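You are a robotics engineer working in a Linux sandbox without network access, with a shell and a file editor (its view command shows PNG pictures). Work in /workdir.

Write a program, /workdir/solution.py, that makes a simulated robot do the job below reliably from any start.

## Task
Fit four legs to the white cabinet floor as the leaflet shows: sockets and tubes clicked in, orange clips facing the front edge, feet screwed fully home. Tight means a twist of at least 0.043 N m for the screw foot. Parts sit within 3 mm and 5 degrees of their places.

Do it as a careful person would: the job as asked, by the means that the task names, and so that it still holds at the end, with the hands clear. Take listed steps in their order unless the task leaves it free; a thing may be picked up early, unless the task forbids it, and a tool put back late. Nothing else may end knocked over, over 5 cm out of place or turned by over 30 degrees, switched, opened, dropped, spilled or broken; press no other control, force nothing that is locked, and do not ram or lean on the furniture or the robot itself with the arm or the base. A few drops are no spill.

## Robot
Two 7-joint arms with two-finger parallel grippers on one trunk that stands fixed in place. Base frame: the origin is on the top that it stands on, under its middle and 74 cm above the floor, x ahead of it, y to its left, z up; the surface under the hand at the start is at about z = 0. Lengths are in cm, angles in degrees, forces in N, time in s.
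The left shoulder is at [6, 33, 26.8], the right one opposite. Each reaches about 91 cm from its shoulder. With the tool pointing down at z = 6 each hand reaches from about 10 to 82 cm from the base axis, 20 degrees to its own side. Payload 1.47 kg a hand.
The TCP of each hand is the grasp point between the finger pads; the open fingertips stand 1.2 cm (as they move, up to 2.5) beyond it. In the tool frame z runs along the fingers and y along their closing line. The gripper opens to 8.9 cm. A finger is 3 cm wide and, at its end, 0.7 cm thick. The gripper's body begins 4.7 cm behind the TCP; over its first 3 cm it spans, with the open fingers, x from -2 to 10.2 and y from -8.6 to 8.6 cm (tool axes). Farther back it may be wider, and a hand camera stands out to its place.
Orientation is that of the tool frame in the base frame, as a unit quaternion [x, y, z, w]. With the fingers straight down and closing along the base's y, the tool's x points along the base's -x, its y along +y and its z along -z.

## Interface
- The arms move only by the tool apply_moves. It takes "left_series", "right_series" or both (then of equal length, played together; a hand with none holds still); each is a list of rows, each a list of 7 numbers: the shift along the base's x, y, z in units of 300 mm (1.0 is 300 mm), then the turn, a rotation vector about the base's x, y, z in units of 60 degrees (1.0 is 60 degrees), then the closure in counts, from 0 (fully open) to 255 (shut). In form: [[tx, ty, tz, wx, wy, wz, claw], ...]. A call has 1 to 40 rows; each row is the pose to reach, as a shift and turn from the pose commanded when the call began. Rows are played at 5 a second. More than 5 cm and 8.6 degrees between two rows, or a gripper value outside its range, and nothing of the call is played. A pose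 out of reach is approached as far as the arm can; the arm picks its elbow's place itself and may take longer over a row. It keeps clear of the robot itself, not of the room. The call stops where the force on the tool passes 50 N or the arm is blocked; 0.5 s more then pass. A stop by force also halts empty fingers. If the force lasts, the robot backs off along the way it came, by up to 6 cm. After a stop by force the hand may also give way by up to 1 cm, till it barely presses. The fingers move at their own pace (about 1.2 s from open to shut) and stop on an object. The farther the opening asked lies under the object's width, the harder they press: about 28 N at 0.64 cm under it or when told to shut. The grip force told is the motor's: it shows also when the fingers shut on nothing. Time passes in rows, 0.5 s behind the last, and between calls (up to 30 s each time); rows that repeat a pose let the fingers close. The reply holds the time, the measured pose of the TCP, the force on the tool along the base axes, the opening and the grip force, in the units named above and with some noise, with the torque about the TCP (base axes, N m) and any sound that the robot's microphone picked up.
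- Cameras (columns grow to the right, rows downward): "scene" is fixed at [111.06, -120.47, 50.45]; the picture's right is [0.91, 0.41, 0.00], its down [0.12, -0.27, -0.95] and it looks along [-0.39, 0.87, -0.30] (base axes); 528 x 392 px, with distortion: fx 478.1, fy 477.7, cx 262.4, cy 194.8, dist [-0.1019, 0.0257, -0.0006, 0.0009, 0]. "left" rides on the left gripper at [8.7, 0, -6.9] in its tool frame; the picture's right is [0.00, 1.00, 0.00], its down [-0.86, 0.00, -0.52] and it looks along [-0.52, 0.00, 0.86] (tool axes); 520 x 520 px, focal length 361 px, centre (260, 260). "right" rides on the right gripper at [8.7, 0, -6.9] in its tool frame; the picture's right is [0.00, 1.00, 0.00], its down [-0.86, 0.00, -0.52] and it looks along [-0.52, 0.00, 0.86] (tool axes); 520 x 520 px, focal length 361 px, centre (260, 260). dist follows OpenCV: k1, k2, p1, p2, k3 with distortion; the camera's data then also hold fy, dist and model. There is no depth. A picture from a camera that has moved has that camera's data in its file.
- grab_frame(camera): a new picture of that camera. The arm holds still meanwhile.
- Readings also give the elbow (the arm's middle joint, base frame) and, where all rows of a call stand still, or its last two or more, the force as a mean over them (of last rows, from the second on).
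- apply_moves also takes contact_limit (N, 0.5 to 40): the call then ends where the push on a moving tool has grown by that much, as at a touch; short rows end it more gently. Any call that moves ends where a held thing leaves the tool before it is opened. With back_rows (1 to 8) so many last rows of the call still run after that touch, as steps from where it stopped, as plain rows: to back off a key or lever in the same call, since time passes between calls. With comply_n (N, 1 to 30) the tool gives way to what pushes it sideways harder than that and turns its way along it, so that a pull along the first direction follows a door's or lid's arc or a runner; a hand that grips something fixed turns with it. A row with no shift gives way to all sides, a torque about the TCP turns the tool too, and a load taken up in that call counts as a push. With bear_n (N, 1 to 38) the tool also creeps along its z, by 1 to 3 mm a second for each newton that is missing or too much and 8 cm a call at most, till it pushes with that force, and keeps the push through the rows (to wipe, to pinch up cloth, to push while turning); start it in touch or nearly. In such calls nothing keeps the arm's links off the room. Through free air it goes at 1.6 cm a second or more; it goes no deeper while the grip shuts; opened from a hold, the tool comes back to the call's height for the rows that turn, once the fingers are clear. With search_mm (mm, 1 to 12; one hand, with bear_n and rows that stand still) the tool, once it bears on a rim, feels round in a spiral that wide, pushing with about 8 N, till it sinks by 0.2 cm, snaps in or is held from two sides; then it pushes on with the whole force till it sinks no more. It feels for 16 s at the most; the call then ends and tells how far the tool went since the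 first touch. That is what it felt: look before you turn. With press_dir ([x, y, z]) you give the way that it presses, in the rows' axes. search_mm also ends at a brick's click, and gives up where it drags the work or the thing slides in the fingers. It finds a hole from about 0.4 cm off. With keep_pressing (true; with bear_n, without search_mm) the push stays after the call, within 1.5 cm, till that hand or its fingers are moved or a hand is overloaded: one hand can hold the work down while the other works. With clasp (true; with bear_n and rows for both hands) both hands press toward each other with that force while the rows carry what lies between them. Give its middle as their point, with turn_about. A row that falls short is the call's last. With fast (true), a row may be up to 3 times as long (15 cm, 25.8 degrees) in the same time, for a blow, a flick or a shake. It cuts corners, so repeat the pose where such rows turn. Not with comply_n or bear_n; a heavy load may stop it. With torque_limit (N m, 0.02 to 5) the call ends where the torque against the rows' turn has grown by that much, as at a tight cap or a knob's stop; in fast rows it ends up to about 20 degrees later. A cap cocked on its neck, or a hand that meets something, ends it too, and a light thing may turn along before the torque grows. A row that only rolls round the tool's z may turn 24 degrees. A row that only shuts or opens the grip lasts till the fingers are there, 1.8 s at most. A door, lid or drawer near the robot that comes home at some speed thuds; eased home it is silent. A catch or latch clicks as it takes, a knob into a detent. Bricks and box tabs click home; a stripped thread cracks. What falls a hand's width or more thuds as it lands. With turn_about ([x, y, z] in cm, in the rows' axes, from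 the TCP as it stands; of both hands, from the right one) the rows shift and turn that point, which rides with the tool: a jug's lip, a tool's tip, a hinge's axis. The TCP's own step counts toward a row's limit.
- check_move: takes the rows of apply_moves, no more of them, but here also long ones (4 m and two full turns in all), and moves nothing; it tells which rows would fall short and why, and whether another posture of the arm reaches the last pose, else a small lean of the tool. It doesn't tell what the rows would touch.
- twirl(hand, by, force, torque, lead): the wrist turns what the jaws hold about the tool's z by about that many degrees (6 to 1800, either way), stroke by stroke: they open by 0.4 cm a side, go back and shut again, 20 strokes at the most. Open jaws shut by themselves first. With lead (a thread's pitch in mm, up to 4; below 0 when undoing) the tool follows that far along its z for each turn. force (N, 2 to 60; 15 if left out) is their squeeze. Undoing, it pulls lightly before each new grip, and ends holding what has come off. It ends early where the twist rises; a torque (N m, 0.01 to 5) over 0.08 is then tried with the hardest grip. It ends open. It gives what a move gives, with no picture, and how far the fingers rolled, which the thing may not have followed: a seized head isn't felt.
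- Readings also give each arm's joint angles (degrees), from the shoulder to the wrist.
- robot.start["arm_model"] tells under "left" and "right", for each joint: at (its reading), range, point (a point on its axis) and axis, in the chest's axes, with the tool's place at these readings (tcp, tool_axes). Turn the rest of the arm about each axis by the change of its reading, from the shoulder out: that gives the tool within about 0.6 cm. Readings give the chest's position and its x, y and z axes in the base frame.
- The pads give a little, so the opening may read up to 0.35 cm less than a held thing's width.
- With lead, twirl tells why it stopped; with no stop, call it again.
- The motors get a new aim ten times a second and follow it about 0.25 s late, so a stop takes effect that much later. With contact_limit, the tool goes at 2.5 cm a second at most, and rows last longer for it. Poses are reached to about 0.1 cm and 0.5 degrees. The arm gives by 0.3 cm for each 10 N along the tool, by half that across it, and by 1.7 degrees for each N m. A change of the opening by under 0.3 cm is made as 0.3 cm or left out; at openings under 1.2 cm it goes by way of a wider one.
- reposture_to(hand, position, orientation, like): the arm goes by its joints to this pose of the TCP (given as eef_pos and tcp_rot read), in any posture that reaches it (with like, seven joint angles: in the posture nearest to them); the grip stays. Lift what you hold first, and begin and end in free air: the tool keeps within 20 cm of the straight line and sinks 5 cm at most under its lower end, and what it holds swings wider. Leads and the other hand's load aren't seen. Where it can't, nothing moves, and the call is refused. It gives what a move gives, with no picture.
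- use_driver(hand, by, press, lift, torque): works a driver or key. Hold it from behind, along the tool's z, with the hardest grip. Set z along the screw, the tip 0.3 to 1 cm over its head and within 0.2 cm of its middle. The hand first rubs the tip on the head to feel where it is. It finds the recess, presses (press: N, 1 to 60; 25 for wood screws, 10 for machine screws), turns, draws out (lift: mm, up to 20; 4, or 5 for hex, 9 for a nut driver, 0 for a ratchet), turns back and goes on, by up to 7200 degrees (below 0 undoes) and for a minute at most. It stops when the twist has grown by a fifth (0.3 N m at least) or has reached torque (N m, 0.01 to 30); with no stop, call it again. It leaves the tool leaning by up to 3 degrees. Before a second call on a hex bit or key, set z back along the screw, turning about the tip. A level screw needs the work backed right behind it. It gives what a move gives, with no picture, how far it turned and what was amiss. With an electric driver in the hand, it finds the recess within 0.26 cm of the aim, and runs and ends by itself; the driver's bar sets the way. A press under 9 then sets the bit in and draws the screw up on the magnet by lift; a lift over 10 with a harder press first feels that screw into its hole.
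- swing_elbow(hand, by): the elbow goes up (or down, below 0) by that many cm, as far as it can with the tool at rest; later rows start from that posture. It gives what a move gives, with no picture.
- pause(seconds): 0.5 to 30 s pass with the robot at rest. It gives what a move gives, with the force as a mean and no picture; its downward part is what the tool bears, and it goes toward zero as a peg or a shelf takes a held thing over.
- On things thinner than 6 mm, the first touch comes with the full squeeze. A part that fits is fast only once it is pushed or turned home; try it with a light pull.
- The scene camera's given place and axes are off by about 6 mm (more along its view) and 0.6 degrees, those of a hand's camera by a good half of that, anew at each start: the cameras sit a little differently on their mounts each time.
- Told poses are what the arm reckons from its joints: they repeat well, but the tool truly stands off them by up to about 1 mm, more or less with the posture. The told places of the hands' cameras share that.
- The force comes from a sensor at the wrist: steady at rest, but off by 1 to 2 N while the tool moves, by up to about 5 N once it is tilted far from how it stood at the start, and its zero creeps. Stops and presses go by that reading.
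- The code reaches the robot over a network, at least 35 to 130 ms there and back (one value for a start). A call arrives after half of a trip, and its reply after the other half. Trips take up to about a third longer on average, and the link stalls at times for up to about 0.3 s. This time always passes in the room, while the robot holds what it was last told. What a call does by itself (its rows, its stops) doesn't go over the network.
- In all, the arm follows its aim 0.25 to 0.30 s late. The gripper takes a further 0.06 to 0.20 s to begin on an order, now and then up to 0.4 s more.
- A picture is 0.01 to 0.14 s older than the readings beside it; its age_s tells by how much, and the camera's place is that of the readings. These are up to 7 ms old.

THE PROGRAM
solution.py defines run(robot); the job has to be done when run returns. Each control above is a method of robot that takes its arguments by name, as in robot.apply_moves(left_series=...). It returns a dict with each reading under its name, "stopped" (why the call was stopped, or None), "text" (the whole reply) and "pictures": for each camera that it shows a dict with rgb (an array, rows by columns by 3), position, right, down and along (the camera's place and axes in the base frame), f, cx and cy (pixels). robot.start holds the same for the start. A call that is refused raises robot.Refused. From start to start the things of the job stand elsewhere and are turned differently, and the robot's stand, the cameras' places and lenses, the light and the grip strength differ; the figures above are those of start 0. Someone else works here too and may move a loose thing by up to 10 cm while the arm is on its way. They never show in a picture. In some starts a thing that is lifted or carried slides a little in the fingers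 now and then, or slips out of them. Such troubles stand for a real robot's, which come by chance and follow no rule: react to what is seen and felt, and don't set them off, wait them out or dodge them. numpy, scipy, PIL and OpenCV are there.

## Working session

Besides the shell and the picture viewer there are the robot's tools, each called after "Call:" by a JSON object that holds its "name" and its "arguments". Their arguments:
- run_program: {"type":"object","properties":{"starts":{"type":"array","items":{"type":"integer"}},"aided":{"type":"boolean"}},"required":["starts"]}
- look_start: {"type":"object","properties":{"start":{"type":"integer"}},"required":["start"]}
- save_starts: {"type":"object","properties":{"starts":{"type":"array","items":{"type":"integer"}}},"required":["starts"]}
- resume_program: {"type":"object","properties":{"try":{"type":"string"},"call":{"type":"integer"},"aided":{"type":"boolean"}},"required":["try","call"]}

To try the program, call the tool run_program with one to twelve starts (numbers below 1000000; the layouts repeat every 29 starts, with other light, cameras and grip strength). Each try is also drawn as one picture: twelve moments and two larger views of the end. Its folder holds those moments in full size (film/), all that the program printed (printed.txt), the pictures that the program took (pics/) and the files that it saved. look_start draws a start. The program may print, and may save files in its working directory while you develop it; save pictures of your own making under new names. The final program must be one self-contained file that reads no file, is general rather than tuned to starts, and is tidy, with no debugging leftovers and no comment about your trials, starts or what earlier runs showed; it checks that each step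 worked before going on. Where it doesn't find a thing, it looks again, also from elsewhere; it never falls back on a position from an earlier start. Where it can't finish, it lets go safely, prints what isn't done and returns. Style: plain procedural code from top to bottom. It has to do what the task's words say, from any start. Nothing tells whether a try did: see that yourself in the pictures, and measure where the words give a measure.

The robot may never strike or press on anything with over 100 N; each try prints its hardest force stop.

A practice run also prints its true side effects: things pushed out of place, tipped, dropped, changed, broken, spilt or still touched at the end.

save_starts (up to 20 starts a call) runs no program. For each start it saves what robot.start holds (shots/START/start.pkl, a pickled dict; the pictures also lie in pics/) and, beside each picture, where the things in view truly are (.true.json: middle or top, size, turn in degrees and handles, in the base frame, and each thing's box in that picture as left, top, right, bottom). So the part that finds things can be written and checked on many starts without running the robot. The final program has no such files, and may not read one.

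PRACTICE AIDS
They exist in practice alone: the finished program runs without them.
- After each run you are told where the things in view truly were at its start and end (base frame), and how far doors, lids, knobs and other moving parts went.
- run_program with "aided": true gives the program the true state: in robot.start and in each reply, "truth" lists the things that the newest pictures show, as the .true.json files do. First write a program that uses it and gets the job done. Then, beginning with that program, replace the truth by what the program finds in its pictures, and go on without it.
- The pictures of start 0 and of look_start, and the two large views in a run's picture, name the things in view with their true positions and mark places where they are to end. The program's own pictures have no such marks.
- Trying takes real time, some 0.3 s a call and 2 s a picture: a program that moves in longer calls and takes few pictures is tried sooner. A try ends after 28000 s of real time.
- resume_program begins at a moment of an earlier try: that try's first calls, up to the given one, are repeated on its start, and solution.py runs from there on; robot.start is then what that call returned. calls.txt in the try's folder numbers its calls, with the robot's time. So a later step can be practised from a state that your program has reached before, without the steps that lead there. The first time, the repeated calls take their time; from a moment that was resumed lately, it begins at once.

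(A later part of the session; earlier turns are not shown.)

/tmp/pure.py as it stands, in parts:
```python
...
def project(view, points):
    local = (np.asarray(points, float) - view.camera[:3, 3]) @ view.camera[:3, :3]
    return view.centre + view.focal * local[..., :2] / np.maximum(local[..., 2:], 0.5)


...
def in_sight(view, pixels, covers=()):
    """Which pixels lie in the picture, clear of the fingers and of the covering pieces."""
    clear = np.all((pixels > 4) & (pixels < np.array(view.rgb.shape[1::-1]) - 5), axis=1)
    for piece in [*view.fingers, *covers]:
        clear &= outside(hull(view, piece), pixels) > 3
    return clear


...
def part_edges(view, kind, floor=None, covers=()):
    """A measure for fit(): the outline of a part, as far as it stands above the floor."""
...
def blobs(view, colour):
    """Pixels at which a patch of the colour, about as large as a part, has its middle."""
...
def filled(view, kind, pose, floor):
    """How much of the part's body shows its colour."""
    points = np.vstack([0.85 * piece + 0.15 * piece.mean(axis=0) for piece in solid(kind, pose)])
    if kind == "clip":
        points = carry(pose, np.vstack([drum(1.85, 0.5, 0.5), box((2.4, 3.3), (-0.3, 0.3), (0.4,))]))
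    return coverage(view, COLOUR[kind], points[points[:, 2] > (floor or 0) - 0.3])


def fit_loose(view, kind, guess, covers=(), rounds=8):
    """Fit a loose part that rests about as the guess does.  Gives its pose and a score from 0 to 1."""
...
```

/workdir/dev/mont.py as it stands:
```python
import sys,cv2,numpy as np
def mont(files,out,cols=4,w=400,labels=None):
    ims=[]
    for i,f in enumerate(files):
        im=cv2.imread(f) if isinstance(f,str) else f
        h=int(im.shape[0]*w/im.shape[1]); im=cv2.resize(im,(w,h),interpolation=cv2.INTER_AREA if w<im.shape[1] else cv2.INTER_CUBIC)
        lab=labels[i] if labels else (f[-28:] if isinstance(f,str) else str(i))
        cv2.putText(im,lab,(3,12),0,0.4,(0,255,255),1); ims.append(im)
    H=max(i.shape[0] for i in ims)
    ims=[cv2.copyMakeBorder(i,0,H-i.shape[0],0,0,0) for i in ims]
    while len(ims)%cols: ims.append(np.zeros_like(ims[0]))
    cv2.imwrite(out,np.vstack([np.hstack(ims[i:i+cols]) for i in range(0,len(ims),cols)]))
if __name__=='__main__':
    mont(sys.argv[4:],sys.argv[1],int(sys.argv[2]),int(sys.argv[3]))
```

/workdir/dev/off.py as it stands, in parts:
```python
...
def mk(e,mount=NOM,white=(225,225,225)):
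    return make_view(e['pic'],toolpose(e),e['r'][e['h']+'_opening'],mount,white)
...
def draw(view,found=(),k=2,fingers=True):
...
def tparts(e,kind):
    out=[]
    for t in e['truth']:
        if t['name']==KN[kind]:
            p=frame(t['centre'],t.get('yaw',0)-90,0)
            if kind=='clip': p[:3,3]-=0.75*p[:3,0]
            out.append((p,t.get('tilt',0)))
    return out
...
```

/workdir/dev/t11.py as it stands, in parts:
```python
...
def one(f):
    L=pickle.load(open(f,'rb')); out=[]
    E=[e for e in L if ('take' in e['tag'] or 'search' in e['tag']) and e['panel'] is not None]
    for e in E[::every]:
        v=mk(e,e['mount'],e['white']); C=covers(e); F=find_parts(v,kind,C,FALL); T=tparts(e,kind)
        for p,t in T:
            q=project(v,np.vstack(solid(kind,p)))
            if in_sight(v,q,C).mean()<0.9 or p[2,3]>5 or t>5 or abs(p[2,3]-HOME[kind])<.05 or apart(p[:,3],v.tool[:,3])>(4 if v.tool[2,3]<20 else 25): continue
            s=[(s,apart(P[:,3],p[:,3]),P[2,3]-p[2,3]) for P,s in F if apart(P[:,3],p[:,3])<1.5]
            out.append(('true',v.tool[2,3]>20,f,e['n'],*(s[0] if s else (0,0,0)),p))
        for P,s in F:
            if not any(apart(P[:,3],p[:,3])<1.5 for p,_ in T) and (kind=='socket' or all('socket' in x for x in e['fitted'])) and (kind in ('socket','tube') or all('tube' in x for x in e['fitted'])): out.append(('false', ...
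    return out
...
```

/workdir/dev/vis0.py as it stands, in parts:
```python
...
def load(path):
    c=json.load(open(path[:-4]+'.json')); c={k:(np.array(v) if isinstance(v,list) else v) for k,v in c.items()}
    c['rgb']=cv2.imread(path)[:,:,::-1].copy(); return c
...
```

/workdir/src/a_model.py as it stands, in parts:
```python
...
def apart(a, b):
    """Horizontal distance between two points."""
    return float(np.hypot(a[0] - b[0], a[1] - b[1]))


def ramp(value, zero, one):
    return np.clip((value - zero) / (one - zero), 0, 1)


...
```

Call:
{"name": "run_program", "arguments": {"starts": [7,15,14,16,18,20,21,22,24,26], "aided": true}}

```text
start 7: the program ran to its end; ended at 918 s after 578 calls; force stops 0; side effects: none; picture: runs/022_start7/film.png
truly, at the start (base frame, cm): cabinet floor panel middle [55.7, -9.8, 0.9], turned -2.0 degrees; toe kick clip middle [65.5, -40.6, 2.9], turned -170.0 degrees; toe kick clip middle [67.8, 17.8, 2.9], turned -10.0 degrees; leg socket middle [58.7, -47.0, 3.2], turned 100.0 degrees; leg tube middle [51.3, -48.3, 4.7], turned 100.0 degrees; screw foot middle [43.7, -49.6, 2.9], turned 100.0 degrees; leg socket middle [59.5, 15.6, 3.2], turned 80.0 degrees; leg tube middle [52.1, 16.9, 4.7], turned 80.0 degrees; screw foot middle [44.5, 18.2, 2.9], turned 80.0 degrees; leg socket middle [57.2, -38.3, 3.2], turned 100.0 degrees; leg tube middle [49.8, -39.6, 4.7], turned 100.0 degrees; screw foot middle [42.2, -40.9, 2.9], turned 100.0 degrees; leg socket middle [61.0, 24.3, 3.2], turned 80.0 degrees; leg tube middle [53.7, 25.6, 4.7], turned 80.0 degrees; screw foot middle [46.1, 26.9, 2.9], turned 80.0 degrees; leg leaflet middle [22.7, -0.9, 13.3], turned 86.0 degrees
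truly, at the end (base frame, cm): cabinet floor panel middle [51.7, -11.5, 0.9], turned -3.0 degrees; toe kick clip middle [65.2, -21.2, 5.7], turned -2.0 degrees; toe kick clip middle [37.3, -20.1, 5.7], turned -1.0 degrees; leg socket middle [66.0, -3.6, 2.8], turned 135.0 degrees; leg tube middle [66.1, -3.6, 6.6], turned 143.0 degrees; screw foot middle [66.1, -3.6, 9.8], turned 148.0 degrees; leg socket middle [38.1, -2.4, 2.8], turned 51.0 degrees; leg tube middle [38.1, -2.4, 6.6], turned 55.0 degrees; screw foot middle [38.1, -2.4, 9.8], turned 127.0 degrees; leg socket middle [65.3, -20.6, 2.8], turned 117.0 degrees; leg tube middle [65.3, -20.6, 6.6], turned 120.0 degrees; screw foot middle [65.3, -20.6, 9.8], turned 128.0 degrees; leg socket middle [37.3, -19.3, 2.8], turned 33.0 degrees; leg tube middle [37.3, -19.3, 6.6], turned 22.0 degrees; screw foot middle [37.3, -19.3, 9.8], turned 35.0 degrees; teal crew t-shirt middle [22.8, -51.3, 4.4], its own corners (two of the hem, then the upper outer ends) [[32.2, -50.5, 0.3], [21.8, -53.2, 0.2], [30.9, -38.4, 1.2], [29.7, -57.2, 0.1]], the middle of its top edge [11.8, -48.1, 0.4], 12% lying open
Leg 1 (front): done.
Leg 2 (front): done.
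Leg 3 (back): done.
Leg 4 (back): done.

start 15: the program ran to its end; ended at 997 s after 587 calls; force stops 0; side effects: none; picture: runs/022_start15/film.png
truly, at the start (base frame, cm): cabinet floor panel middle [53.2, -6.8, 0.9], turned -88.0 degrees; toe kick clip middle [64.7, -48.1, 2.9], turned 160.0 degrees; toe kick clip middle [66.7, 22.3, 2.9], turned -1.0 degrees; leg socket middle [55.7, -50.4, 3.2], turned 70.0 degrees; leg tube middle [48.6, -47.8, 4.7], turned 70.0 degrees; screw foot middle [41.3, -45.3, 2.9], turned 70.0 degrees; leg socket middle [58.8, 18.7, 3.2], turned 89.0 degrees; leg tube middle [51.3, 18.8, 4.7], turned 89.0 degrees; screw foot middle [43.6, 18.9, 2.9], turned 89.0 degrees; leg socket middle [58.6, -42.1, 3.2], turned 70.0 degrees; leg tube middle [51.5, -39.6, 4.7], turned 70.0 degrees; screw foot middle [44.3, -37.0, 2.9], turned 70.0 degrees; leg socket middle [58.9, 27.5, 3.2], turned 89.0 degrees; leg tube middle [51.4, 27.6, 4.7], turned 89.0 degrees; screw foot middle [39.1, 34.1, 2.5], turned 84.0 degrees; leg leaflet middle [22.8, -2.3, 13.3], turned 83.0 degrees
truly, at the end (base frame, cm): cabinet floor panel middle [52.6, -6.7, 0.9], turned -88.0 degrees; toe kick clip middle [43.8, -20.9, 5.7], turned -87.0 degrees; toe kick clip middle [43.0, 7.0, 5.7], turned -88.0 degrees; leg socket middle [44.5, -20.9, 2.8], turned 95.0 degrees; leg tube middle [44.5, -20.9, 6.6], turned 106.0 degrees; screw foot middle [44.5, -20.9, 9.8], turned 111.0 degrees; leg socket middle [60.7, 7.5, 2.8], turned 79.0 degrees; leg tube middle [60.7, 7.5, 6.6], turned 80.0 degrees; screw foot middle [60.7, 7.5, 9.8], turned 84.0 degrees; leg socket middle [61.5, -20.4, 2.8], turned 88.0 degrees; leg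 tube middle [61.5, -20.4, 6.6], turned 83.0 degrees; screw foot middle [61.5, -20.4, 9.8], turned 87.0 degrees; leg socket middle [43.7, 7.1, 2.8], turned 61.0 degrees; leg tube middle [43.7, 7.1, 6.6], turned 61.0 degrees; screw foot middle [43.7, 7.1, 9.8], turned 49.0 degrees; teal crew t-shirt middle [22.8, -51.3, 4.4], its own corners (two of the hem, then the upper outer ends) [[32.2, -50.5, 0.3], [21.8, -53.2, 0.2], [30.9, -38.4, 1.2], [29.7, -57.2, 0.1]], the middle of its top edge [11.8, -48.1, 0.4], 12% lying open
Leg 1 (front): done.
Leg 2 (front): done.
Leg 3 (back): done.
Leg 4 (back): done.

start 14: the program ran to its end; ended at 947 s after 577 calls; force stops 0; side effects: none; picture: runs/022_start14/film.png
truly, at the start (base frame, cm): cabinet floor panel middle [55.7, -3.1, 0.9], turned -176.0 degrees; toe kick clip middle [63.6, -41.3, 2.9], turned 171.0 degrees; toe kick clip middle [65.5, 22.4, 2.9], turned -9.0 degrees; leg socket middle [55.1, -45.2, 3.2], turned 81.0 degrees; leg tube middle [47.7, -44.1, 4.7], turned 81.0 degrees; screw foot middle [40.1, -43.0, 2.9], turned 81.0 degrees; leg socket middle [57.2, 20.1, 3.2], turned 81.0 degrees; leg tube middle [49.8, 21.3, 4.7], turned 81.0 degrees; screw foot middle [42.2, 22.6, 2.9], turned 81.0 degrees; leg socket middle [56.5, -36.5, 3.2], turned 81.0 degrees; leg tube middle [49.0, -35.4, 4.7], turned 81.0 degrees; screw foot middle [41.4, -34.3, 2.9], turned 81.0 degrees; leg socket middle [58.7, 28.8, 3.2], turned 81.0 degrees; leg tube middle [51.3, 30.0, 4.7], turned 81.0 degrees; screw foot middle [43.7, 31.3, 2.9], turned 81.0 degrees; right leg board middle [54.0, 25.1, 1.1], turned 81.0 degrees
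truly, at the end (base frame, cm): cabinet floor panel middle [54.5, -2.9, 0.9], turned -175.0 degrees; toe kick clip middle [39.8, 5.2, 5.7], turned -175.0 degrees; toe kick clip middle [67.7, 7.5, 5.7], turned -177.0 degrees; leg socket middle [69.1, -10.3, 2.8], turned 115.0 degrees; leg tube middle [69.1, -10.3, 6.6], turned 117.0 degrees; screw foot middle [39.9, 4.5, 9.8], turned 145.0 degrees; leg socket middle [41.2, -12.5, 2.8], turned 42.0 degrees; leg tube middle [41.2, -12.5, 6.6], turned 43.0 degrees; screw foot middle [67.7, 6.7, 9.8], turned 71.0 degrees; leg socket middle [39.9, 4.5, 2.8], turned 130.0 degrees; leg tube middle [39.9, 4.5, 6.6], turned 132.0 degrees; screw foot middle [69.1, -10.3, 9.8], turned 108.0 degrees; leg socket middle [67.8, 6.7, 2.8], turned 59.0 degrees; leg tube middle [67.8, 6.7, 6.6], turned 58.0 degrees; screw foot middle [41.2, -12.5, 9.8], turned 30.0 degrees; left leg board middle [51.8, -40.3, 1.1], turned 81.0 degrees
Setback: the fingers did not close on the clip.
Leg 1 (front): done.
Leg 2 (front): done.
Leg 3 (back): done.
Leg 4 (back): done.

start 16: the program ran to its end; ended at 204 s after 137 calls; force stops 0; side effects: none; picture: runs/022_start16/film.png
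truly, at the start (base frame, cm): cabinet floor panel middle [56.0, -13.3, 0.9], turned 96.0 degrees; toe kick clip middle [65.3, -53.4, 2.9], turned 159.0 degrees; toe kick clip middle [68.5, 19.7, 2.9], turned 6.0 degrees; leg socket middle [56.2, -55.4, 3.2], turned 69.0 degrees; leg tube middle [49.2, -52.8, 4.7], turned 69.0 degrees; screw foot middle [42.0, -50.1, 2.9], turned 69.0 degrees; leg socket middle [61.1, 15.3, 3.2], turned 96.0 degrees; leg tube middle [53.7, 14.5, 4.7], turned 96.0 degrees; screw foot middle [46.0, 13.8, 2.9], turned 96.0 degrees; leg socket middle [59.3, -47.2, 3.2], turned 69.0 degrees; leg tube middle [52.3, -44.5, 4.7], turned 69.0 degrees; screw foot middle [45.1, -41.8, 2.9], turned 69.0 degrees; leg socket middle [60.3, 24.0, 3.2], turned 96.0 degrees; leg tube middle [52.8, 23.3, 4.7], turned 96.0 degrees; screw foot middle [45.0, 27.8, 2.5], turned -107.0 degrees; teal crew t-shirt middle [22.8, -56.3, 4.4], its own corners (two of the hem, then the upper outer ends) [[32.2, -55.5, 0.3], [21.8, -58.2, 0.2], [30.9, -43.4, 1.2], [29.7, -62.2, 0.1]], the middle of its top edge [11.8, -53.1, 0.4], 12% lying open
truly, at the end (base frame, cm): cabinet floor panel middle [55.8, -13.3, 0.9], turned 96.0 degrees; toe kick clip middle [65.3, -53.4, 2.9], turned 159.0 degrees; toe kick clip middle [68.5, 19.7, 2.9], turned 6.0 degrees; leg socket middle [65.6, -26.4, 2.8], turned 100.0 degrees; leg tube middle [49.2, -52.8, 4.7], turned 69.0 degrees; screw foot middle [42.0, -50.1, 2.9], turned 69.0 degrees; leg socket middle [61.1, 15.3, 3.2], turned 96.0 degrees; leg tube middle [53.7, 14.5, 4.7], turned 96.0 degrees; screw foot middle [46.0, 13.8, 2.9], turned 96.0 degrees; leg socket middle [48.7, -28.1, 2.8], turned 90.0 degrees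; leg tube middle [52.3, -44.5, 4.7], turned 69.0 degrees; screw foot middle [45.1, -41.8, 2.9], turned 69.0 degrees; leg socket middle [60.3, 24.0, 3.2], turned 96.0 degrees; leg tube middle [52.8, 23.3, 4.7], turned 96.0 degrees; screw foot middle [45.0, 27.8, 2.5], turned -107.0 degrees; left leg board middle [54.0, -49.9, 1.1], turned 69.0 degrees
Setback: the socket is no longer where it was.
Setback: the socket is no longer where it was.
Setback: the socket is no longer where it was.
Setback: the socket is no longer where it was.
Setback: the socket is no longer where it was.
Setback: the socket is no longer where it was.
Stopped: a step failed six times over.
Leg 1 (front): not done: tube clicked in, clip fitted, foot set in, foot screwed home, clip seen to face the front.
Leg 2 (front): not done: socket clicked in, tube clicked in, clip fitted, foot set in, foot screwed home, clip seen to face the front.
Leg 3 (back): not done: tube clicked in, foot set in, foot screwed home.
Leg 4 (back): not done: socket clicked in, tube clicked in, foot set in, foot screwed home.

start 18: the program ran to its end; ended at 820 s after 534 calls; force stops 0; side effects: none; picture: runs/022_start18/film.png
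truly, at the start (base frame, cm): cabinet floor panel middle [52.8, -6.8, 0.9], turned 89.0 degrees; toe kick clip middle [69.2, -40.1, 2.9], turned -176.0 degrees; toe kick clip middle [69.1, 27.8, 2.9], turned 11.0 degrees; leg socket middle [61.8, -45.8, 3.2], turned 94.0 degrees; leg tube middle [54.3, -46.4, 4.7], turned 94.0 degrees; screw foot middle [46.7, -47.0, 2.9], turned 94.0 degrees; leg socket middle [62.1, 22.7, 3.2], turned 101.0 degrees; leg tube middle [54.7, 21.3, 4.7], turned 101.0 degrees; screw foot middle [47.2, 19.9, 2.9], turned 101.0 degrees; leg socket middle [61.1, -37.0, 3.2], turned 94.0 degrees; leg tube middle [53.7, -37.6, 4.7], turned 94.0 degrees; screw foot middle [39.1, -32.3, 2.5], turned 122.0 degrees; leg socket middle [60.4, 31.4, 3.2], turned 101.0 degrees; leg tube middle [53.1, 30.0, 4.7], turned 101.0 degrees; screw foot middle [45.5, 28.5, 2.9], turned 101.0 degrees; leg leaflet middle [20.1, -3.0, 13.3], turned 97.0 degrees
truly, at the end (base frame, cm): cabinet floor panel middle [52.2, -6.8, 0.9], turned 88.0 degrees; toe kick clip middle [61.1, -21.1, 5.7], turned 86.0 degrees; toe kick clip middle [61.9, 6.9, 5.7], turned 87.0 degrees; leg socket middle [43.3, -20.6, 2.8], turned 125.0 degrees; leg tube middle [43.3, -20.6, 6.6], turned 127.0 degrees; screw foot middle [43.3, -20.6, 9.8], turned 140.0 degrees; leg socket middle [44.1, 7.4, 2.8], turned 76.0 degrees; leg tube middle [44.1, 7.4, 6.6], turned 79.0 degrees; screw foot middle [44.1, 7.4, 9.8], turned 85.0 degrees; leg socket middle [60.4, -21.0, 2.8], turned 109.0 degrees; leg tube middle [60.4, -21.0, 6.6], turned 109.0 degrees; screw foot middle [60.4, -21.0, 9.8], turned 130.0 degrees; leg socket middle [61.1, 7.0, 2.8], turned 75.0 degrees; leg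 tube middle [61.1, 7.0, 6.6], turned 77.0 degrees; screw foot middle [61.1, 7.0, 9.8], turned 79.0 degrees; teal crew t-shirt middle [22.8, -51.3, 4.4], its own corners (two of the hem, then the upper outer ends) [[32.2, -50.5, 0.3], [21.8, -53.2, 0.2], [30.9, -38.4, 1.2], [29.7, -57.2, 0.1]], the middle of its top edge [11.8, -48.1, 0.4], 12% lying open
Leg 1 (front): done.
Leg 2 (front): done.
Leg 3 (back): done.
Leg 4 (back): done.

start 20: the program ran to its end; ended at 932 s after 600 calls; force stops 0; side effects: none; picture: runs/022_start20/film.png
truly, at the start (base frame, cm): cabinet floor panel middle [54.0, -5.7, 0.9], turned 90.0 degrees; toe kick clip middle [67.7, -43.2, 2.9], turned 179.0 degrees; toe kick clip middle [66.0, 30.4, 2.9], turned 11.0 degrees; leg socket middle [59.8, -48.1, 3.2], turned 89.0 degrees; leg tube middle [52.3, -48.0, 4.7], turned 89.0 degrees; screw foot middle [44.6, -47.9, 2.9], turned 89.0 degrees; leg socket middle [59.0, 25.3, 3.2], turned 101.0 degrees; leg tube middle [51.7, 23.9, 4.7], turned 101.0 degrees; screw foot middle [44.1, 22.5, 2.9], turned 101.0 degrees; leg socket middle [60.0, -39.3, 3.2], turned 89.0 degrees; leg tube middle [52.5, -39.2, 4.7], turned 89.0 degrees; screw foot middle [39.7, -37.0, 2.5], turned -25.0 degrees; leg socket middle [57.4, 34.0, 3.2], turned 101.0 degrees; leg tube middle [50.0, 32.6, 4.7], turned 101.0 degrees; screw foot middle [42.4, 31.1, 2.9], turned 101.0 degrees; leg leaflet middle [23.5, 1.9, 13.3], turned 83.0 degrees
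truly, at the end (base frame, cm): cabinet floor panel middle [53.3, -5.7, 0.9], turned 89.0 degrees; toe kick clip middle [62.4, -19.9, 5.7], turned 86.0 degrees; toe kick clip middle [62.7, 8.2, 5.7], turned 89.0 degrees; leg socket middle [44.6, -19.5, 2.8], turned 122.0 degrees; leg tube middle [44.6, -19.5, 6.6], turned 124.0 degrees; screw foot middle [44.6, -19.5, 9.8], turned 127.0 degrees; leg socket middle [45.0, 8.5, 2.8], turned 74.0 degrees; leg tube middle [45.0, 8.5, 6.6], turned 78.0 degrees; screw foot middle [45.0, 8.5, 9.8], turned 89.0 degrees; leg socket middle [61.6, -19.8, 2.8], turned 110.0 degrees; leg tube middle [61.6, -19.8, 6.6], turned 106.0 degrees; screw foot middle [61.6, -19.8, 9.8], turned -8.0 degrees; leg socket middle [62.0, 8.2, 2.8], turned 75.0 degrees; leg tube middle [62.0, 8.2, 6.6], turned 77.0 degrees; screw foot middle [62.0, 8.2, 9.8], turned 79.0 degrees; teal crew t-shirt middle [22.8, -51.3, 4.4], its own corners (two of the hem, then the upper outer ends) [[32.2, -50.5, 0.3], [21.8, -53.2, 0.2], [30.9, -38.4, 1.2], [29.7, -57.2, 0.1]], the middle of its top edge [11.8, -48.1, 0.4], 12% lying open
Leg 1 (front): done.
Leg 2 (front): done.
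Leg 3 (back): done.
Leg 4 (back): done.

start 21: the program ran to its end; ended at 858 s after 543 calls; force stops 0; side effects: none; picture: runs/022_start21/film.png
truly, at the start (base frame, cm): cabinet floor panel middle [52.2, -6.5, 0.9], turned 88.0 degrees; toe kick clip middle [63.8, -42.4, 2.9], turned 170.0 degrees; toe kick clip middle [64.6, 29.8, 2.9], turned 13.0 degrees; leg socket middle [55.3, -46.0, 3.2], turned 80.0 degrees; leg tube middle [47.9, -44.7, 4.7], turned 80.0 degrees; screw foot middle [40.3, -43.4, 2.9], turned 80.0 degrees; leg socket middle [57.8, 24.4, 3.2], turned 103.0 degrees; leg tube middle [50.5, 22.7, 4.7], turned 103.0 degrees; screw foot middle [43.0, 21.0, 2.9], turned 103.0 degrees; leg socket middle [56.8, -37.4, 3.2], turned 80.0 degrees; leg tube middle [49.4, -36.1, 4.7], turned 80.0 degrees; screw foot middle [41.8, -34.7, 2.9], turned 80.0 degrees; leg socket middle [55.8, 33.0, 3.2], turned 103.0 degrees; leg tube middle [48.5, 31.3, 4.7], turned 103.0 degrees; screw foot middle [41.0, 29.5, 2.9], turned 103.0 degrees; leg leaflet middle [19.6, -3.0, 13.3], turned 79.0 degrees
truly, at the end (base frame, cm): cabinet floor panel middle [51.5, -6.5, 0.9], turned 88.0 degrees; toe kick clip middle [60.2, -20.9, 5.7], turned 88.0 degrees; toe kick clip middle [61.3, 7.1, 5.7], turned 88.0 degrees; leg socket middle [59.4, -20.9, 2.8], turned 108.0 degrees; leg tube middle [59.4, -20.9, 6.6], turned 109.0 degrees; screw foot middle [42.4, -20.2, 9.8], turned 114.0 degrees; leg socket middle [43.6, 7.8, 2.8], turned 78.0 degrees; leg tube middle [43.6, 7.8, 6.6], turned 82.0 degrees; screw foot middle [43.6, 7.8, 9.8], turned 96.0 degrees; leg socket middle [42.4, -20.2, 2.8], turned 102.0 degrees;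 leg tube middle [42.4, -20.2, 6.6], turned 102.0 degrees; screw foot middle [59.4, -20.9, 9.8], turned 96.0 degrees; leg socket middle [60.5, 7.1, 2.8], turned 77.0 degrees; leg tube middle [60.5, 7.1, 6.6], turned 78.0 degrees; screw foot middle [60.5, 7.1, 9.8], turned 82.0 degrees; left leg board middle [52.1, -41.0, 1.1], turned 80.0 degrees
Leg 1 (front): done.
Leg 2 (front): done.
Leg 3 (back): done.
Leg 4 (back): done.

start 22: the program ran to its end; ended at 825 s after 538 calls; force stops 0; side effects: none; picture: runs/022_start22/film.png
truly, at the start (base frame, cm): cabinet floor panel middle [56.6, -7.1, 0.9], turned 102.0 degrees; toe kick clip middle [68.7, -40.3, 2.9], turned -170.0 degrees; toe kick clip middle [67.3, 23.8, 2.9], turned 0.0 degrees; leg socket middle [61.9, -46.7, 3.2], turned 100.0 degrees; leg tube middle [54.6, -48.1, 4.7], turned 100.0 degrees; screw foot middle [47.0, -49.5, 2.9], turned 100.0 degrees; leg socket middle [59.5, 20.1, 3.2], turned 90.0 degrees; leg tube middle [52.0, 20.1, 4.7], turned 90.0 degrees; screw foot middle [44.3, 20.1, 2.9], turned 90.0 degrees; leg socket middle [60.4, -38.1, 3.2], turned 100.0 degrees; leg tube middle [53.0, -39.4, 4.7], turned 100.0 degrees; screw foot middle [45.4, -40.8, 2.9], turned 100.0 degrees; leg socket middle [59.5, 28.9, 3.2], turned 90.0 degrees; leg tube middle [52.0, 28.9, 4.7], turned 90.0 degrees; screw foot middle [39.5, 34.1, 2.5], turned -64.0 degrees; right leg board middle [55.5, 24.5, 1.1], turned 90.0 degrees
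truly, at the end (base frame, cm): cabinet floor panel middle [55.8, -7.0, 0.9], turned 102.0 degrees; toe kick clip middle [67.7, -18.8, 5.7], turned 102.0 degrees; toe kick clip middle [62.1, 8.6, 5.7], turned 100.0 degrees; leg socket middle [50.3, -22.4, 2.8], turned 118.0 degrees; leg tube middle [50.3, -22.4, 6.6], turned 128.0 degrees; screw foot middle [50.3, -22.4, 9.8], turned 133.0 degrees; leg socket middle [44.7, 5.1, 2.8], turned 68.0 degrees; leg tube middle [44.7, 5.1, 6.6], turned 69.0 degrees; screw foot middle [44.7, 5.1, 9.8], turned 74.0 degrees; leg socket middle [67.0, -19.0, 2.8], turned 118.0 degrees; leg tube middle [67.0, -19.0, 6.6], turned 120.0 degrees; screw foot middle [67.0, -19.0, 9.8], turned 129.0 degrees; leg socket middle [61.4, 8.5, 2.8], turned 70.0 degrees; leg tube middle [61.4, 8.5, 6.6], turned 70.0 degrees; screw foot middle [61.4, 8.5, 9.8], turned -92.0 degrees; teal crew t-shirt middle [22.8, -51.3, 4.4], its own corners (two of the hem, then the upper outer ends) [[32.2, -50.5, 0.3], [21.8, -53.2, 0.2], [30.9, -38.4, 1.2], [29.7, -57.2, 0.1]], the middle of its top edge [11.8, -48.1, 0.4], 12% lying open
Leg 1 (front): done.
Leg 2 (front): done.
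Leg 3 (back): done.
Leg 4 (back): done.

start 24: the program ran to its end; ended at 861 s after 585 calls; force stops 0; side effects: none; picture: runs/022_start24/film.png
truly, at the start (base frame, cm): cabinet floor panel middle [53.5, -8.9, 0.9], turned 84.0 degrees; toe kick clip middle [66.2, -41.0, 2.9], turned 178.0 degrees; toe kick clip middle [65.5, 22.1, 2.9], turned 1.0 degrees; leg socket middle [58.2, -45.8, 3.2], turned 88.0 degrees; leg tube middle [50.7, -45.5, 4.7], turned 88.0 degrees; screw foot middle [41.1, -50.7, 2.5], turned -163.0 degrees; leg socket middle [57.8, 18.3, 3.2], turned 91.0 degrees; leg tube middle [50.3, 18.2, 4.7], turned 91.0 degrees; screw foot middle [42.6, 18.1, 2.9], turned 91.0 degrees; leg socket middle [58.5, -37.0, 3.2], turned 88.0 degrees; leg tube middle [51.0, -36.7, 4.7], turned 88.0 degrees; screw foot middle [43.3, -36.5, 2.9], turned 88.0 degrees; leg socket middle [57.6, 27.1, 3.2], turned 91.0 degrees; leg tube middle [50.1, 27.0, 4.7], turned 91.0 degrees; screw foot middle [39.1, 33.1, 2.5], turned -170.0 degrees; leg leaflet middle [21.1, -5.1, 13.3], turned 95.0 degrees
truly, at the end (base frame, cm): cabinet floor panel middle [52.9, -8.8, 0.9], turned 84.0 degrees; toe kick clip middle [60.6, -23.6, 5.7], turned 85.0 degrees; toe kick clip middle [63.5, 4.1, 5.7], turned 84.0 degrees; leg socket middle [43.0, -21.9, 2.8], turned 121.0 degrees; leg tube middle [43.0, -21.9, 6.6], turned 120.0 degrees; screw foot middle [43.0, -21.9, 9.8], turned -117.0 degrees; leg socket middle [45.8, 6.0, 2.8], turned 71.0 degrees; leg tube middle [45.9, 6.0, 6.6], turned 73.0 degrees; screw foot middle [45.9, 5.9, 9.8], turned 77.0 degrees; leg socket middle [59.9, -23.6, 2.8], turned 102.0 degrees; leg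 tube middle [59.9, -23.6, 6.6], turned 102.0 degrees; screw foot middle [59.9, -23.6, 9.8], turned 113.0 degrees; leg socket middle [62.8, 4.2, 2.8], turned 71.0 degrees; leg tube middle [62.8, 4.2, 6.6], turned 72.0 degrees; screw foot middle [62.8, 4.2, 9.8], turned 166.0 degrees; teal crew t-shirt middle [22.8, -51.3, 4.4], its own corners (two of the hem, then the upper outer ends) [[32.2, -50.5, 0.3], [21.8, -53.2, 0.2], [30.9, -38.4, 1.2], [29.7, -57.2, 0.1]], the middle of its top edge [11.8, -48.1, 0.4], 12% lying open
Setback: the socket is no longer where it was.
Setback: the socket is no longer where it was.
Setback: the socket is no longer where it was.
Setback: the tube is no longer where it was.
Setback: the tube is no longer where it was.
Setback: the tube is no longer where it was.
Setback: the tube is no longer where it was.
Leg 1 (front): done.
Leg 2 (front): done.
Leg 3 (back): done.
Leg 4 (back): done.

start 26: the program ran to its end; ended at 1023 s after 640 calls; force stops 0; side effects: none; picture: runs/022_start26/film.png
truly, at the start (base frame, cm): cabinet floor panel middle [54.8, -4.8, 0.9], turned 91.0 degrees; toe kick clip middle [65.9, -40.7, 2.9], turned -178.0 degrees; toe kick clip middle [66.9, 25.7, 2.9], turned 4.0 degrees; leg socket middle [58.3, -46.0, 3.2], turned 92.0 degrees; leg tube middle [50.8, -46.3, 4.7], turned 92.0 degrees; screw foot middle [43.1, -46.5, 2.9], turned 92.0 degrees; leg socket middle [59.4, 21.5, 3.2], turned 93.0 degrees; leg tube middle [51.9, 21.1, 4.7], turned 93.0 degrees; screw foot middle [44.2, 20.6, 2.9], turned 93.0 degrees; leg socket middle [58.0, -37.3, 3.2], turned 92.0 degrees; leg tube middle [50.5, -37.5, 4.7], turned 92.0 degrees; screw foot middle [42.8, -37.7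, 2.9], turned 92.0 degrees; leg socket middle [58.8, 30.3, 3.2], turned 93.0 degrees; leg tube middle [51.3, 29.9, 4.7], turned 93.0 degrees; screw foot middle [43.7, 29.4, 2.9], turned 93.0 degrees; right leg board middle [55.1, 25.7, 1.1], turned 93.0 degrees
truly, at the end (base frame, cm): cabinet floor panel middle [54.1, -4.7, 0.9], turned 91.0 degrees; toe kick clip middle [63.7, -18.5, 5.7], turned 92.0 degrees; toe kick clip middle [63.2, 9.4, 5.7], turned 91.0 degrees; leg socket middle [45.9, -18.8, 2.8], turned 122.0 degrees; leg tube middle [45.9, -18.8, 6.6], turned 123.0 degrees; screw foot middle [45.9, -18.8, 9.8], turned 123.0 degrees; leg socket middle [45.4, 9.2, 2.8], turned 74.0 degrees; leg tube middle [45.4, 9.2, 6.6], turned 77.0 degrees; screw foot middle [45.4, 9.2, 9.8], turned 77.0 degrees; leg socket middle [62.9, -18.5, 2.8], turned 118.0 degrees; leg tube middle [62.9, -18.5, 6.6], turned 112.0 degrees; screw foot middle [62.9, -18.5, 9.8], turned 118.0 degrees; leg socket middle [62.4, 9.5, 2.8], turned 74.0 degrees; leg tube middle [62.4, 9.5, 6.6], turned 80.0 degrees; screw foot middle [62.4, 9.5, 9.8], turned 79.0 degrees; teal crew t-shirt middle [22.8, -51.3, 4.4], its own corners (two of the hem, then the upper outer ends) [[32.2, -50.5, 0.3], [21.8, -53.2, 0.2], [30.9, -38.4, 1.2], [29.7, -57.2, 0.1]], the middle of its top edge [11.8, -48.1, 0.4], 12% lying open
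Leg 1 (front): done.
Leg 2 (front): done.
Leg 3 (back): done.
Leg 4 (back): done.
```

```bash
cd /workdir; cat > dev/sum.sh <<'E'
#!/bin/sh
# summary of a batch
cd /workdir
for d in runs/$1_start*; do echo "== $d leant:$(grep -c leant $d/dbg.txt) setbacks:$(grep -c Setback $d/printed.txt) foot:$(grep 'foot height' $d/dbg.txt | awk '{printf "%s ",$5}') clip:$(grep 'clip turn' $d/dbg.txt | awk '{printf "%s/%s ",$5,$7}')"; done
E
chmod +x dev/sum.sh; dev/sum.sh 022; grep -h -B3 '!! take' runs/022_start16/dbg.txt | cut -c1-260 | head -12; grep -h -B3 '!! take' runs/022_start24/dbg.txt | cut -c1-260 | sed -n '1,5p;16,22p';  grep -h -B5 '!! take' runs/022_start14/dbg.txt | cut -c1-260
```

```text
== runs/022_start14 leant:0 setbacks:1 foot:9.79 9.72 9.74 9.78  clip:0.8/0.0 1.4/1.0 0.1/0.0 -1.7/-2.0 
== runs/022_start15 leant:0 setbacks:0 foot:9.74 9.81 9.87 9.74  clip:1.8/1.0 1.0/1.0 1.6/1.0 0.4/0.0 
== runs/022_start16 leant:0 setbacks:6 foot: clip:
== runs/022_start18 leant:0 setbacks:0 foot:9.77 9.76 9.74 9.80  clip:0.9/1.0 1.0/2.0 -3.0/-2.0 -2.0/-1.0 
== runs/022_start20 leant:0 setbacks:0 foot:9.80 9.80 9.73 9.77  clip:1.3/1.0 0.7/1.0 -2.4/-3.0 -0.3/0.0 
== runs/022_start21 leant:0 setbacks:0 foot:9.74 9.85 9.75 9.81  clip:0.8/0.0 0.8/1.0 0.7/0.0 -0.1/0.0 
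== runs/022_start22 leant:0 setbacks:0 foot:9.73 9.75 9.71 9.77  clip:1.2/1.0 0.6/0.0 0.8/0.0 -1.4/-2.0 
== runs/022_start24 leant:0 setbacks:7 foot:9.75 9.82 9.75 9.80  clip:0.8/1.0 0.3/1.0 0.9/1.0 0.1/0.0 
== runs/022_start26 leant:0 setbacks:0 foot:9.75 9.77 9.71 9.84  clip:1.0/1.0 0.1/0.0 0.6/1.0 -0.1/0.0 
== runs/022_start7 leant:0 setbacks:0 foot:9.74 9.75 9.71 9.77  clip:1.2/1.0 1.0/1.0 1.8/2.0 0.4/1.0 
  88  140.7 ok search ['left', 'socket']
  91  145.8   found socket z13 [('[61.17 15.28  3.15]', 0, 0, 0.9, '[ 0.07 -0.02 -0.05]'), ('[60.32 24.    3.15]', 0, 0, 0.81, '[ 0.02 -0.   -0.05]')]
  93  147.4   found socket z9 []
  93  147.4 !! take the socket is no longer where it was
--
  96  151.1 ok search ['left', 'socket']
  99  155.6   found socket z13 [('[61.14 15.26  3.16]', 0, 0, 0.9, '[ 0.04 -0.04 -0.04]'), ('[60.29 23.98  3.16]', 0, 0, 0.79, '[-0.01 -0.02 -0.04]')]
 101  157.2   found socket z9 []
 101  157.2 !! take the socket is no longer where it was
--
 104  161.6 ok search ['left', 'socket']
 107  165.4   found socket z13 [('[61.15 15.28  3.16]', 0, 0, 0.9, '[ 0.05 -0.02 -0.04]'), ('[60.28 24.    3.16]', 0, 0, 0.81, '[-0.02  0.   -0.04]')]
  90  142.3 ok search ['left', 'socket']
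  93  146.2   found socket z13 [('[57.76 18.3   3.19]', 0, 0, 0.98, '[-0.04 -0.   -0.01]'), ('[57.62 27.08  3.22]', 0, 0, 0.82, '[ 0.02 -0.02  0.02]')]
  95  148.5   found socket z9 []
  95  148.5 !! take the socket is no longer where it was
--
 185  273.9 ok search ['left', 'tube']
 188  277.6   found tube z16 [('[50.32 18.15  4.64]', 0, 0, 0.7, '[ 0.02 -0.05 -0.06]')]
 190  279.0   found tube z11 []
 190  279.0 !! take the tube is no longer where it was
--
 193  282.9 ok search ['left', 'tube']
 196  287.4   found tube z16 [('[50.32 18.17  4.63]', 0, 0, 0.76, '[ 0.02 -0.03 -0.07]')]
 244  381.1 ok fit_part ['right', 'tube', 2]
 247  385.6   found clip z36 [('[ 63.86 -42.05   1.7 ]', 0, 83, 0.93, '[ 0.37 -0.01 -1.2 ]')]
 247  385.6 ok search ['right', 'clip']
 250  390.7   found clip z12 [('[ 63.49 -42.14   2.82]', 0, 81, 0.97, '[ 0.01 -0.1  -0.08]')]
 252  392.1   found clip z8 [('[ 63.48 -42.13   2.84]', 0, 81, 0.98, '[-0.   -0.08 -0.06]')]
 255  397.3 !! take the fingers did not close on the clip
```

```bash
cd /workdir; grep -h ' load ' runs/022_start{7,20,22}/dbg.txt | cut -c12-200; grep -h ' held ' runs/022_*/dbg.txt | awk '{for(i=1;i<=NF;i++) if($i=="score") print $4,$(i+1)}' | sort -k1,1 -k2,2n | awk '{a[$1]=a[$1]" "$2} END{for(k in a) print k, substr(a[k],1,50)}'
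```

```text
 load [0.04 0.04 0.06 0.06 0.06 0.08 0.08 0.08] idle -0.005
 load [0.02 0.04 0.05 0.05 0.06 0.06 0.06 0.07 0.06 0.07 0.12] idle 0.007
 load [0.04 0.07 0.05 0.05 0.06 0.07 0.08 0.08] idle 0.012
 load [0.04 0.04 0.04 0.06 0.06 0.08 0.06 0.06 0.08 0.08] idle 0.015
 load [0.02 0.05 0.04 0.05 0.05 0.06 0.06 0.06 0.06 0.06 0.1 ] idle 0.005
 load [0.04 0.03 0.04 0.05 0.04 0.06 0.07 0.06 0.08 0.1 ] idle -0.010
 load [0.05 0.05 0.06 0.07 0.05 0.07 0.07 0.08 0.07 0.07 0.06 0.09 0.1 ] idle 0.013
 load [0.02 0.02 0.   0.02 0.02 0.02 0.02 0.02 0.02 0.02 0.02 0.02 0.02 0.02 0.02 0.02 0.02 0.02 0.02 0.02] idle 0.005
 load [0.05 0.04 0.06 0.06 0.06 0.06 0.08 0.06 0.07 0.07 0.1 ] idle 0.010
 load [0.04 0.03 0.05 0.04 0.04 0.06 0.06 0.06 0.06 0.06 0.06 0.1 ] idle 0.012
 load [0.04 0.04 0.06 0.06 0.06 0.08 0.06 0.06 0.08 0.1 ] idle 0.005
 load [0.04 0.04 0.04 0.05 0.06 0.06 0.08 0.07 0.07] idle 0.000
 load [0.03 0.03 0.04 0.06 0.06 0.06 0.06 0.07 0.06 0.06 0.08 0.1 ] idle 0.007
clip  0.82 0.82 0.83 0.85 0.85 0.90 0.90 0.90 0.91 0.92
socket  0.79 0.79 0.82 0.90 0.90 0.90 0.90 0.91 0.91 0.91
foot  0.40 0.60 0.65 0.70 0.70 0.73 0.77 0.81 0.81 0.82
tube  0.66 0.69 0.70 0.71 0.73 0.75 0.76 0.78 0.80 0.81
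```

```bash
cd /workdir; cat > /tmp/v.py <<'E'
exec(open('/workdir/dev/off.py').read())
ims=[];lab=[]
for st,n,kind in ((16,93,'socket'),(24,95,'socket'),(24,190,'tube')):
    e=[e for e in pickle.load(open(f'runs/022_start{st}/log.pkl','rb')) if e['n']==n][0]; v=mk(e,e['mount'],e['white'])
    p=min((p for p,t in tparts(e,kind)),key=lambda p:apart(p[:,3],v.tool[:,3]))
    P,s=fit_loose(v,kind,p); B=blobs(v,'black')
    print(st,n,'score',s,'fill',filled(v,kind,P,2.2),'blobs',B,project(v,p[:3,3]),e['white'],[in_sight(v,b[None])[0] for b in B])
    im=draw(v,[part_edges(v,kind,2.2)(P,3)],1); ims+=[im,cv2.cvtColor((v.colours['black']*255).astype(np.uint8),cv2.COLOR_GRAY2BGR)]; lab+=[str(st),'']
mont(ims,'pics/m1.png',4,320,lab)
E
python3 /tmp/v.py; grep -A8 ' 252  392.1' runs/022_start14/dbg.txt | cut -c1-220; sed -n 252,256p runs/022_start14/calls.txt
```

```text
16 93 score 0.6700922892305152 fill 0.9999929070472717 blobs [array([517.5, 221.5]), array([273.5, 269.5]), array([325.5, 517.5]), array([ 85.5, 177.5]), array([  1.5, 349.5]), array([333.5,   5.5])] [274.04 279.3 ] [229.91 229.9  233.68] [np.False_, np.True_, np.False_, np.True_, np.False_, np.True_]
24 95 score 0.6100540508991269 fill 1.0 blobs [array([517.5, 257.5]), array([261.5, 269.5]), array([201.5, 517.5]), array([277.5, 517.5]), array([129.5, 221.5]), array([  1.5, 345.5]), array([393.5,  45.5])] [264.99 279.94] [215.84 213.48 209.82] [np.False_, np.True_, np.False_, np.False_, np.True_, np.False_, np.True_]
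24 190 score 0.5627463542666072 fill 1.0 blobs [array([517.5, 249.5]), array([261.5, 321.5]), array([373.5,  81.5]), array([193.5, 517.5]), array([113.5, 281.5]), array([ 13.5, 353.5])] [266.6  266.12] [215.84 213.48 209.82] [np.False_, np.True_, np.True_, np.False_, np.True_, np.True_]
 252  392.1   found clip z8 [('[ 63.48 -42.13   2.84]', 0, 81, 0.98, '[-0.   -0.08 -0.06]')]
 255  397.3 !! take the fingers did not close on the clip
 255  397.3 !! fit_part the fingers did not close on the clip
 259  403.7   found clip z36 [('[ 59.66 -37.99   2.27]', 0, 81, 0.87, '[ 0.08  0.05 -0.63]')]
 259  403.7 ok search ['right', 'clip']
 262  409.5   found clip z12 [('[ 59.61 -38.1    2.81]', 0, 81, 0.98, '[ 0.02 -0.06 -0.09]')]
 264  410.9   found clip z8 [('[ 59.6  -38.08   2.89]', 0, 81, 0.98, '[ 0.02 -0.04 -0.01]')]
 268  418.3 ok take ['right', 'clip', 1]
 271  422.6   held clip [ 0.02 -0.01  2.13] score 0.94 lean 1.4 err [-0.12  0.04  0.01] true tilt 1 dyaw 0.3
252 392.2 s grab_frame
253 393.4 s apply_moves
254 395.5 s apply_moves
255 397.3 s apply_moves
256 398.8 s apply_moves
```

View /workdir/pics/m1.png

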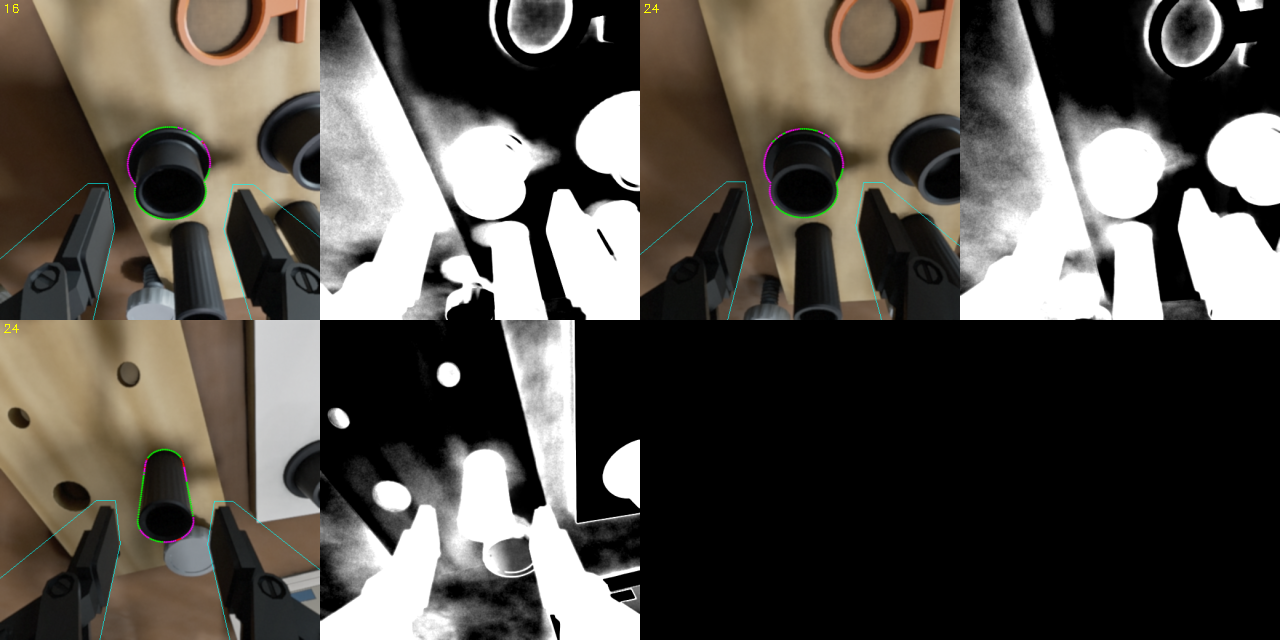

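```bash
cd /workdir; sed -i "s/E=\[e for e in L if ('take' in e\['tag'\] or 'search' in e\['tag'\])/E=[e for e in L if ('take' in e['tag'] or 'search' in e['tag'])/" dev/t11.py
cat > /tmp/p0.py <<'E'
SURE={k:0.3 for k in SURE}
E
cat > /tmp/p1.py <<'E'
SURE={k:0.3 for k in SURE}
_mv=make_view
def make_view(*a):
    v=_mv(*a); red,green,blue=v.rgb.transpose(2,0,1)
    v.colours['black']=v.colours['black']*ramp((red-blue)/(red+0.05),0.39,0.245)
    return v
E
for k in socket tube; do for p in p0 p1; do echo $k $p; timeout 280 python3 dev/t11.py $k 'runs/022_*/log.pkl' 4 /tmp/$p.py; done; done
```

```text
socket p0
socket p1
tube p0
tube p1multiprocessing.pool.RemoteTraceback: 
"""
Traceback (most recent call last):
  File "/workdir/dev/t11.py", line 13, in one
    v=mk(e,e['mount'],e['white']); C=covers(e); F=find_parts(v,kind,C,FALL); T=tparts(e,kind)
                                     ~~~~~~^^^
  File "/workdir/dev/t11.py", line 8, in covers
    return [pc for leg in range(4) for k in e['fitted'][leg] for pc in solid(k,frame((*carry(e['panel'],HOLES[leg])[:2],HOME[k]),bearing(e['panel'][:,0])))]
                                                                                                                        ~~~~^^^
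KeyError: 'tight'
"""

The above exception was the direct cause of the following exception:

Traceback (most recent call last):
  File "/workdir/dev/t11.py", line 22, in <module>
    R=sum(Pool(2).map(one,sorted(glob.glob(sys.argv[2]))),[])
          ~~~~~~~~~~~^^^^^^^^^^^^^^^^^^^^^^^^^^^^^^^^^^^^
KeyError: 'tight'
multiprocessing.pool.RemoteTraceback: 
"""
Traceback (most recent call last):
  File "/workdir/dev/t11.py", line 13, in one
    v=mk(e,e['mount'],e['white']); C=covers(e); F=find_parts(v,kind,C,FALL); T=tparts(e,kind)
                                     ~~~~~~^^^
  File "/workdir/dev/t11.py", line 8, in covers
    return [pc for leg in range(4) for k in e['fitted'][leg] for pc in solid(k,frame((*carry(e['panel'],HOLES[leg])[:2],HOME[k]),bearing(e['panel'][:,0])))]
                                                                                                                        ~~~~^^^
KeyError: 'tight'
"""

The above exception was the direct cause of the following exception:

Traceback (most recent call last):
  File "/workdir/dev/t11.py", line 22, in <module>
    R=sum(Pool(2).map(one,sorted(glob.glob(sys.argv[2]))),[])
          ~~~~~~~~~~~^^^^^^^^^^^^^^^^^^^^^^^^^^^^^^^^^^^^
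KeyError: 'tight'
multiprocessing.pool.RemoteTraceback: 
"""
Traceback (most recent call last):
  File "/workdir/dev/t11.py", line 13, in one
    v=mk(e,e['mount'],e['white']); C=covers(e); F=find_parts(v,kind,C,FALL); T=tparts(e,kind)
                                     ~~~~~~^^^
  File "/workdir/dev/t11.py", line 8, in covers
    return [pc for leg in range(4) for k in e['fitted'][leg] for pc in solid(k,frame((*carry(e['panel'],HOLES[leg])[:2],HOME[k]),bearing(e['panel'][:,0])))]
                                                                                                                        ~~~~^^^
KeyError: 'tight'
"""

The above exception was the direct cause of the following exception:

Traceback (most recent call last):
  File "/workdir/dev/t11.py", line 22, in <module>
    R=sum(Pool(2).map(one,sorted(glob.glob(sys.argv[2]))),[])
          ~~~~~~~~~~~^^^^^^^^^^^^^^^^^^^^^^^^^^^^^^^^^^^^
KeyError: 'tight'
multiprocessing.pool.RemoteTraceback: 
"""
Traceback (most recent call last):
  File "/workdir/dev/t11.py", line 13, in one
    v=mk(e,e['mount'],e['white']); C=covers(e); F=find_parts(v,kind,C,FALL); T=tparts(e,kind)
                                     ~~~~~~^^^
  File "/workdir/dev/t11.py", line 8, in covers
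    return [pc for leg in range(4) for k in e['fitted'][leg] for pc in solid(k,frame((*carry(e['panel'],HOLES[leg])[:2],HOME[k]),bearing(e['panel'][:,0])))]
                                                                                                                        ~~~~^^^
KeyError: 'tight'
"""

The above exception was the direct cause of the following exception:

Traceback (most recent call last):
  File "/workdir/dev/t11.py", line 22, in <module>
    R=sum(Pool(2).map(one,sorted(glob.glob(sys.argv[2]))),[])
          ~~~~~~~~~~~^^^^^^^^^^^^^^^^^^^^^^^^^^^^^^^^^^^^
KeyError: 'tight'
```

```bash
cd /workdir; sed -i "s/for k in e\['fitted'\]\[leg\] for pc/for k in e['fitted'][leg] if k in SHAPE for pc/" dev/t11.py dev/t12.py
# only views taken for this kind (or the next one)
python3 - <<'E'
p='/workdir/dev/t11.py'; s=open(p).read()
s=s.replace("    for e in E[::every]:","    E=[e for e in E if not all(kind in x for x in e['fitted'][:2 if kind=='clip' else 4]) and (kind=='socket' or all('socket' in x for x in e['fitted'])) and (kind!='foot' or all('tube' in x for x in e['fitted']))]\n    for e in E[::every]:")
open(p,'w').write(s)
E
for k in socket tube; do for p in p0 p1; do echo $k $p; timeout 140 python3 dev/t11.py $k 'runs/022_*/log.pkl' 1 /tmp/$p.py 2>&1 | tail -2; done; done
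```

```text
socket p0
far 75 low [0.9  0.91 0.93 0.95 0.95 0.96 0.97 0.97 0.97 0.98] med 1.00 err [0.07 0.13 0.17] dz [-0.18 -0.02  0.24] | false [0.47 0.42 0.33 0.32 0.32 0.31 0.31 0.31]
near 94 low [0.6  0.6  0.61 0.62 0.63 0.63 0.66 0.67 0.69 0.73] med 0.98 err [0.05 0.11 0.17] dz [-0.06 -0.    0.07] | false [0.44 0.44 0.43 0.42 0.42 0.41 0.41 0.4 ]
socket p1
far 75 low [0.9  0.91 0.93 0.95 0.95 0.96 0.96 0.97 0.97 0.98] med 1.00 err [0.07 0.13 0.17] dz [-0.18 -0.02  0.19] | false [0.53 0.45 0.33]
near 94 low [0.75 0.77 0.8  0.84 0.84 0.85 0.88 0.88 0.9  0.92] med 0.97 err [0.05 0.11 0.17] dz [-0.06 -0.    0.07] | false [0.42 0.4  0.39 0.39 0.39 0.39 0.38 0.38]
tube p0
far 58 low [0.7  0.76 0.79 0.79 0.83 0.84 0.84 0.85 0.85 0.85] med 0.96 err [0.13 0.22 0.25] dz [-0.83  0.33  0.89] | false [0.71 0.31 0.31]
near 80 low [0.51 0.56 0.56 0.58 0.63 0.7  0.7  0.71 0.72 0.74] med 0.86 err [0.09 0.13 0.21] dz [-0.21 -0.1   0.  ] | false []
tube p1
far 58 low [0.51 0.52 0.57 0.6  0.61 0.62 0.62 0.62 0.62 0.62] med 0.69 err [0.09 0.18 0.29] dz [-0.69  0.02  0.75] | false [0.42]
near 80 low [0.3  0.31 0.33 0.34 0.34 0.37 0.38 0.41 0.41 0.42] med 0.63 err [0.09 0.13 0.2 ] dz [-0.27 -0.1  -0.04] | false [0.3]
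```

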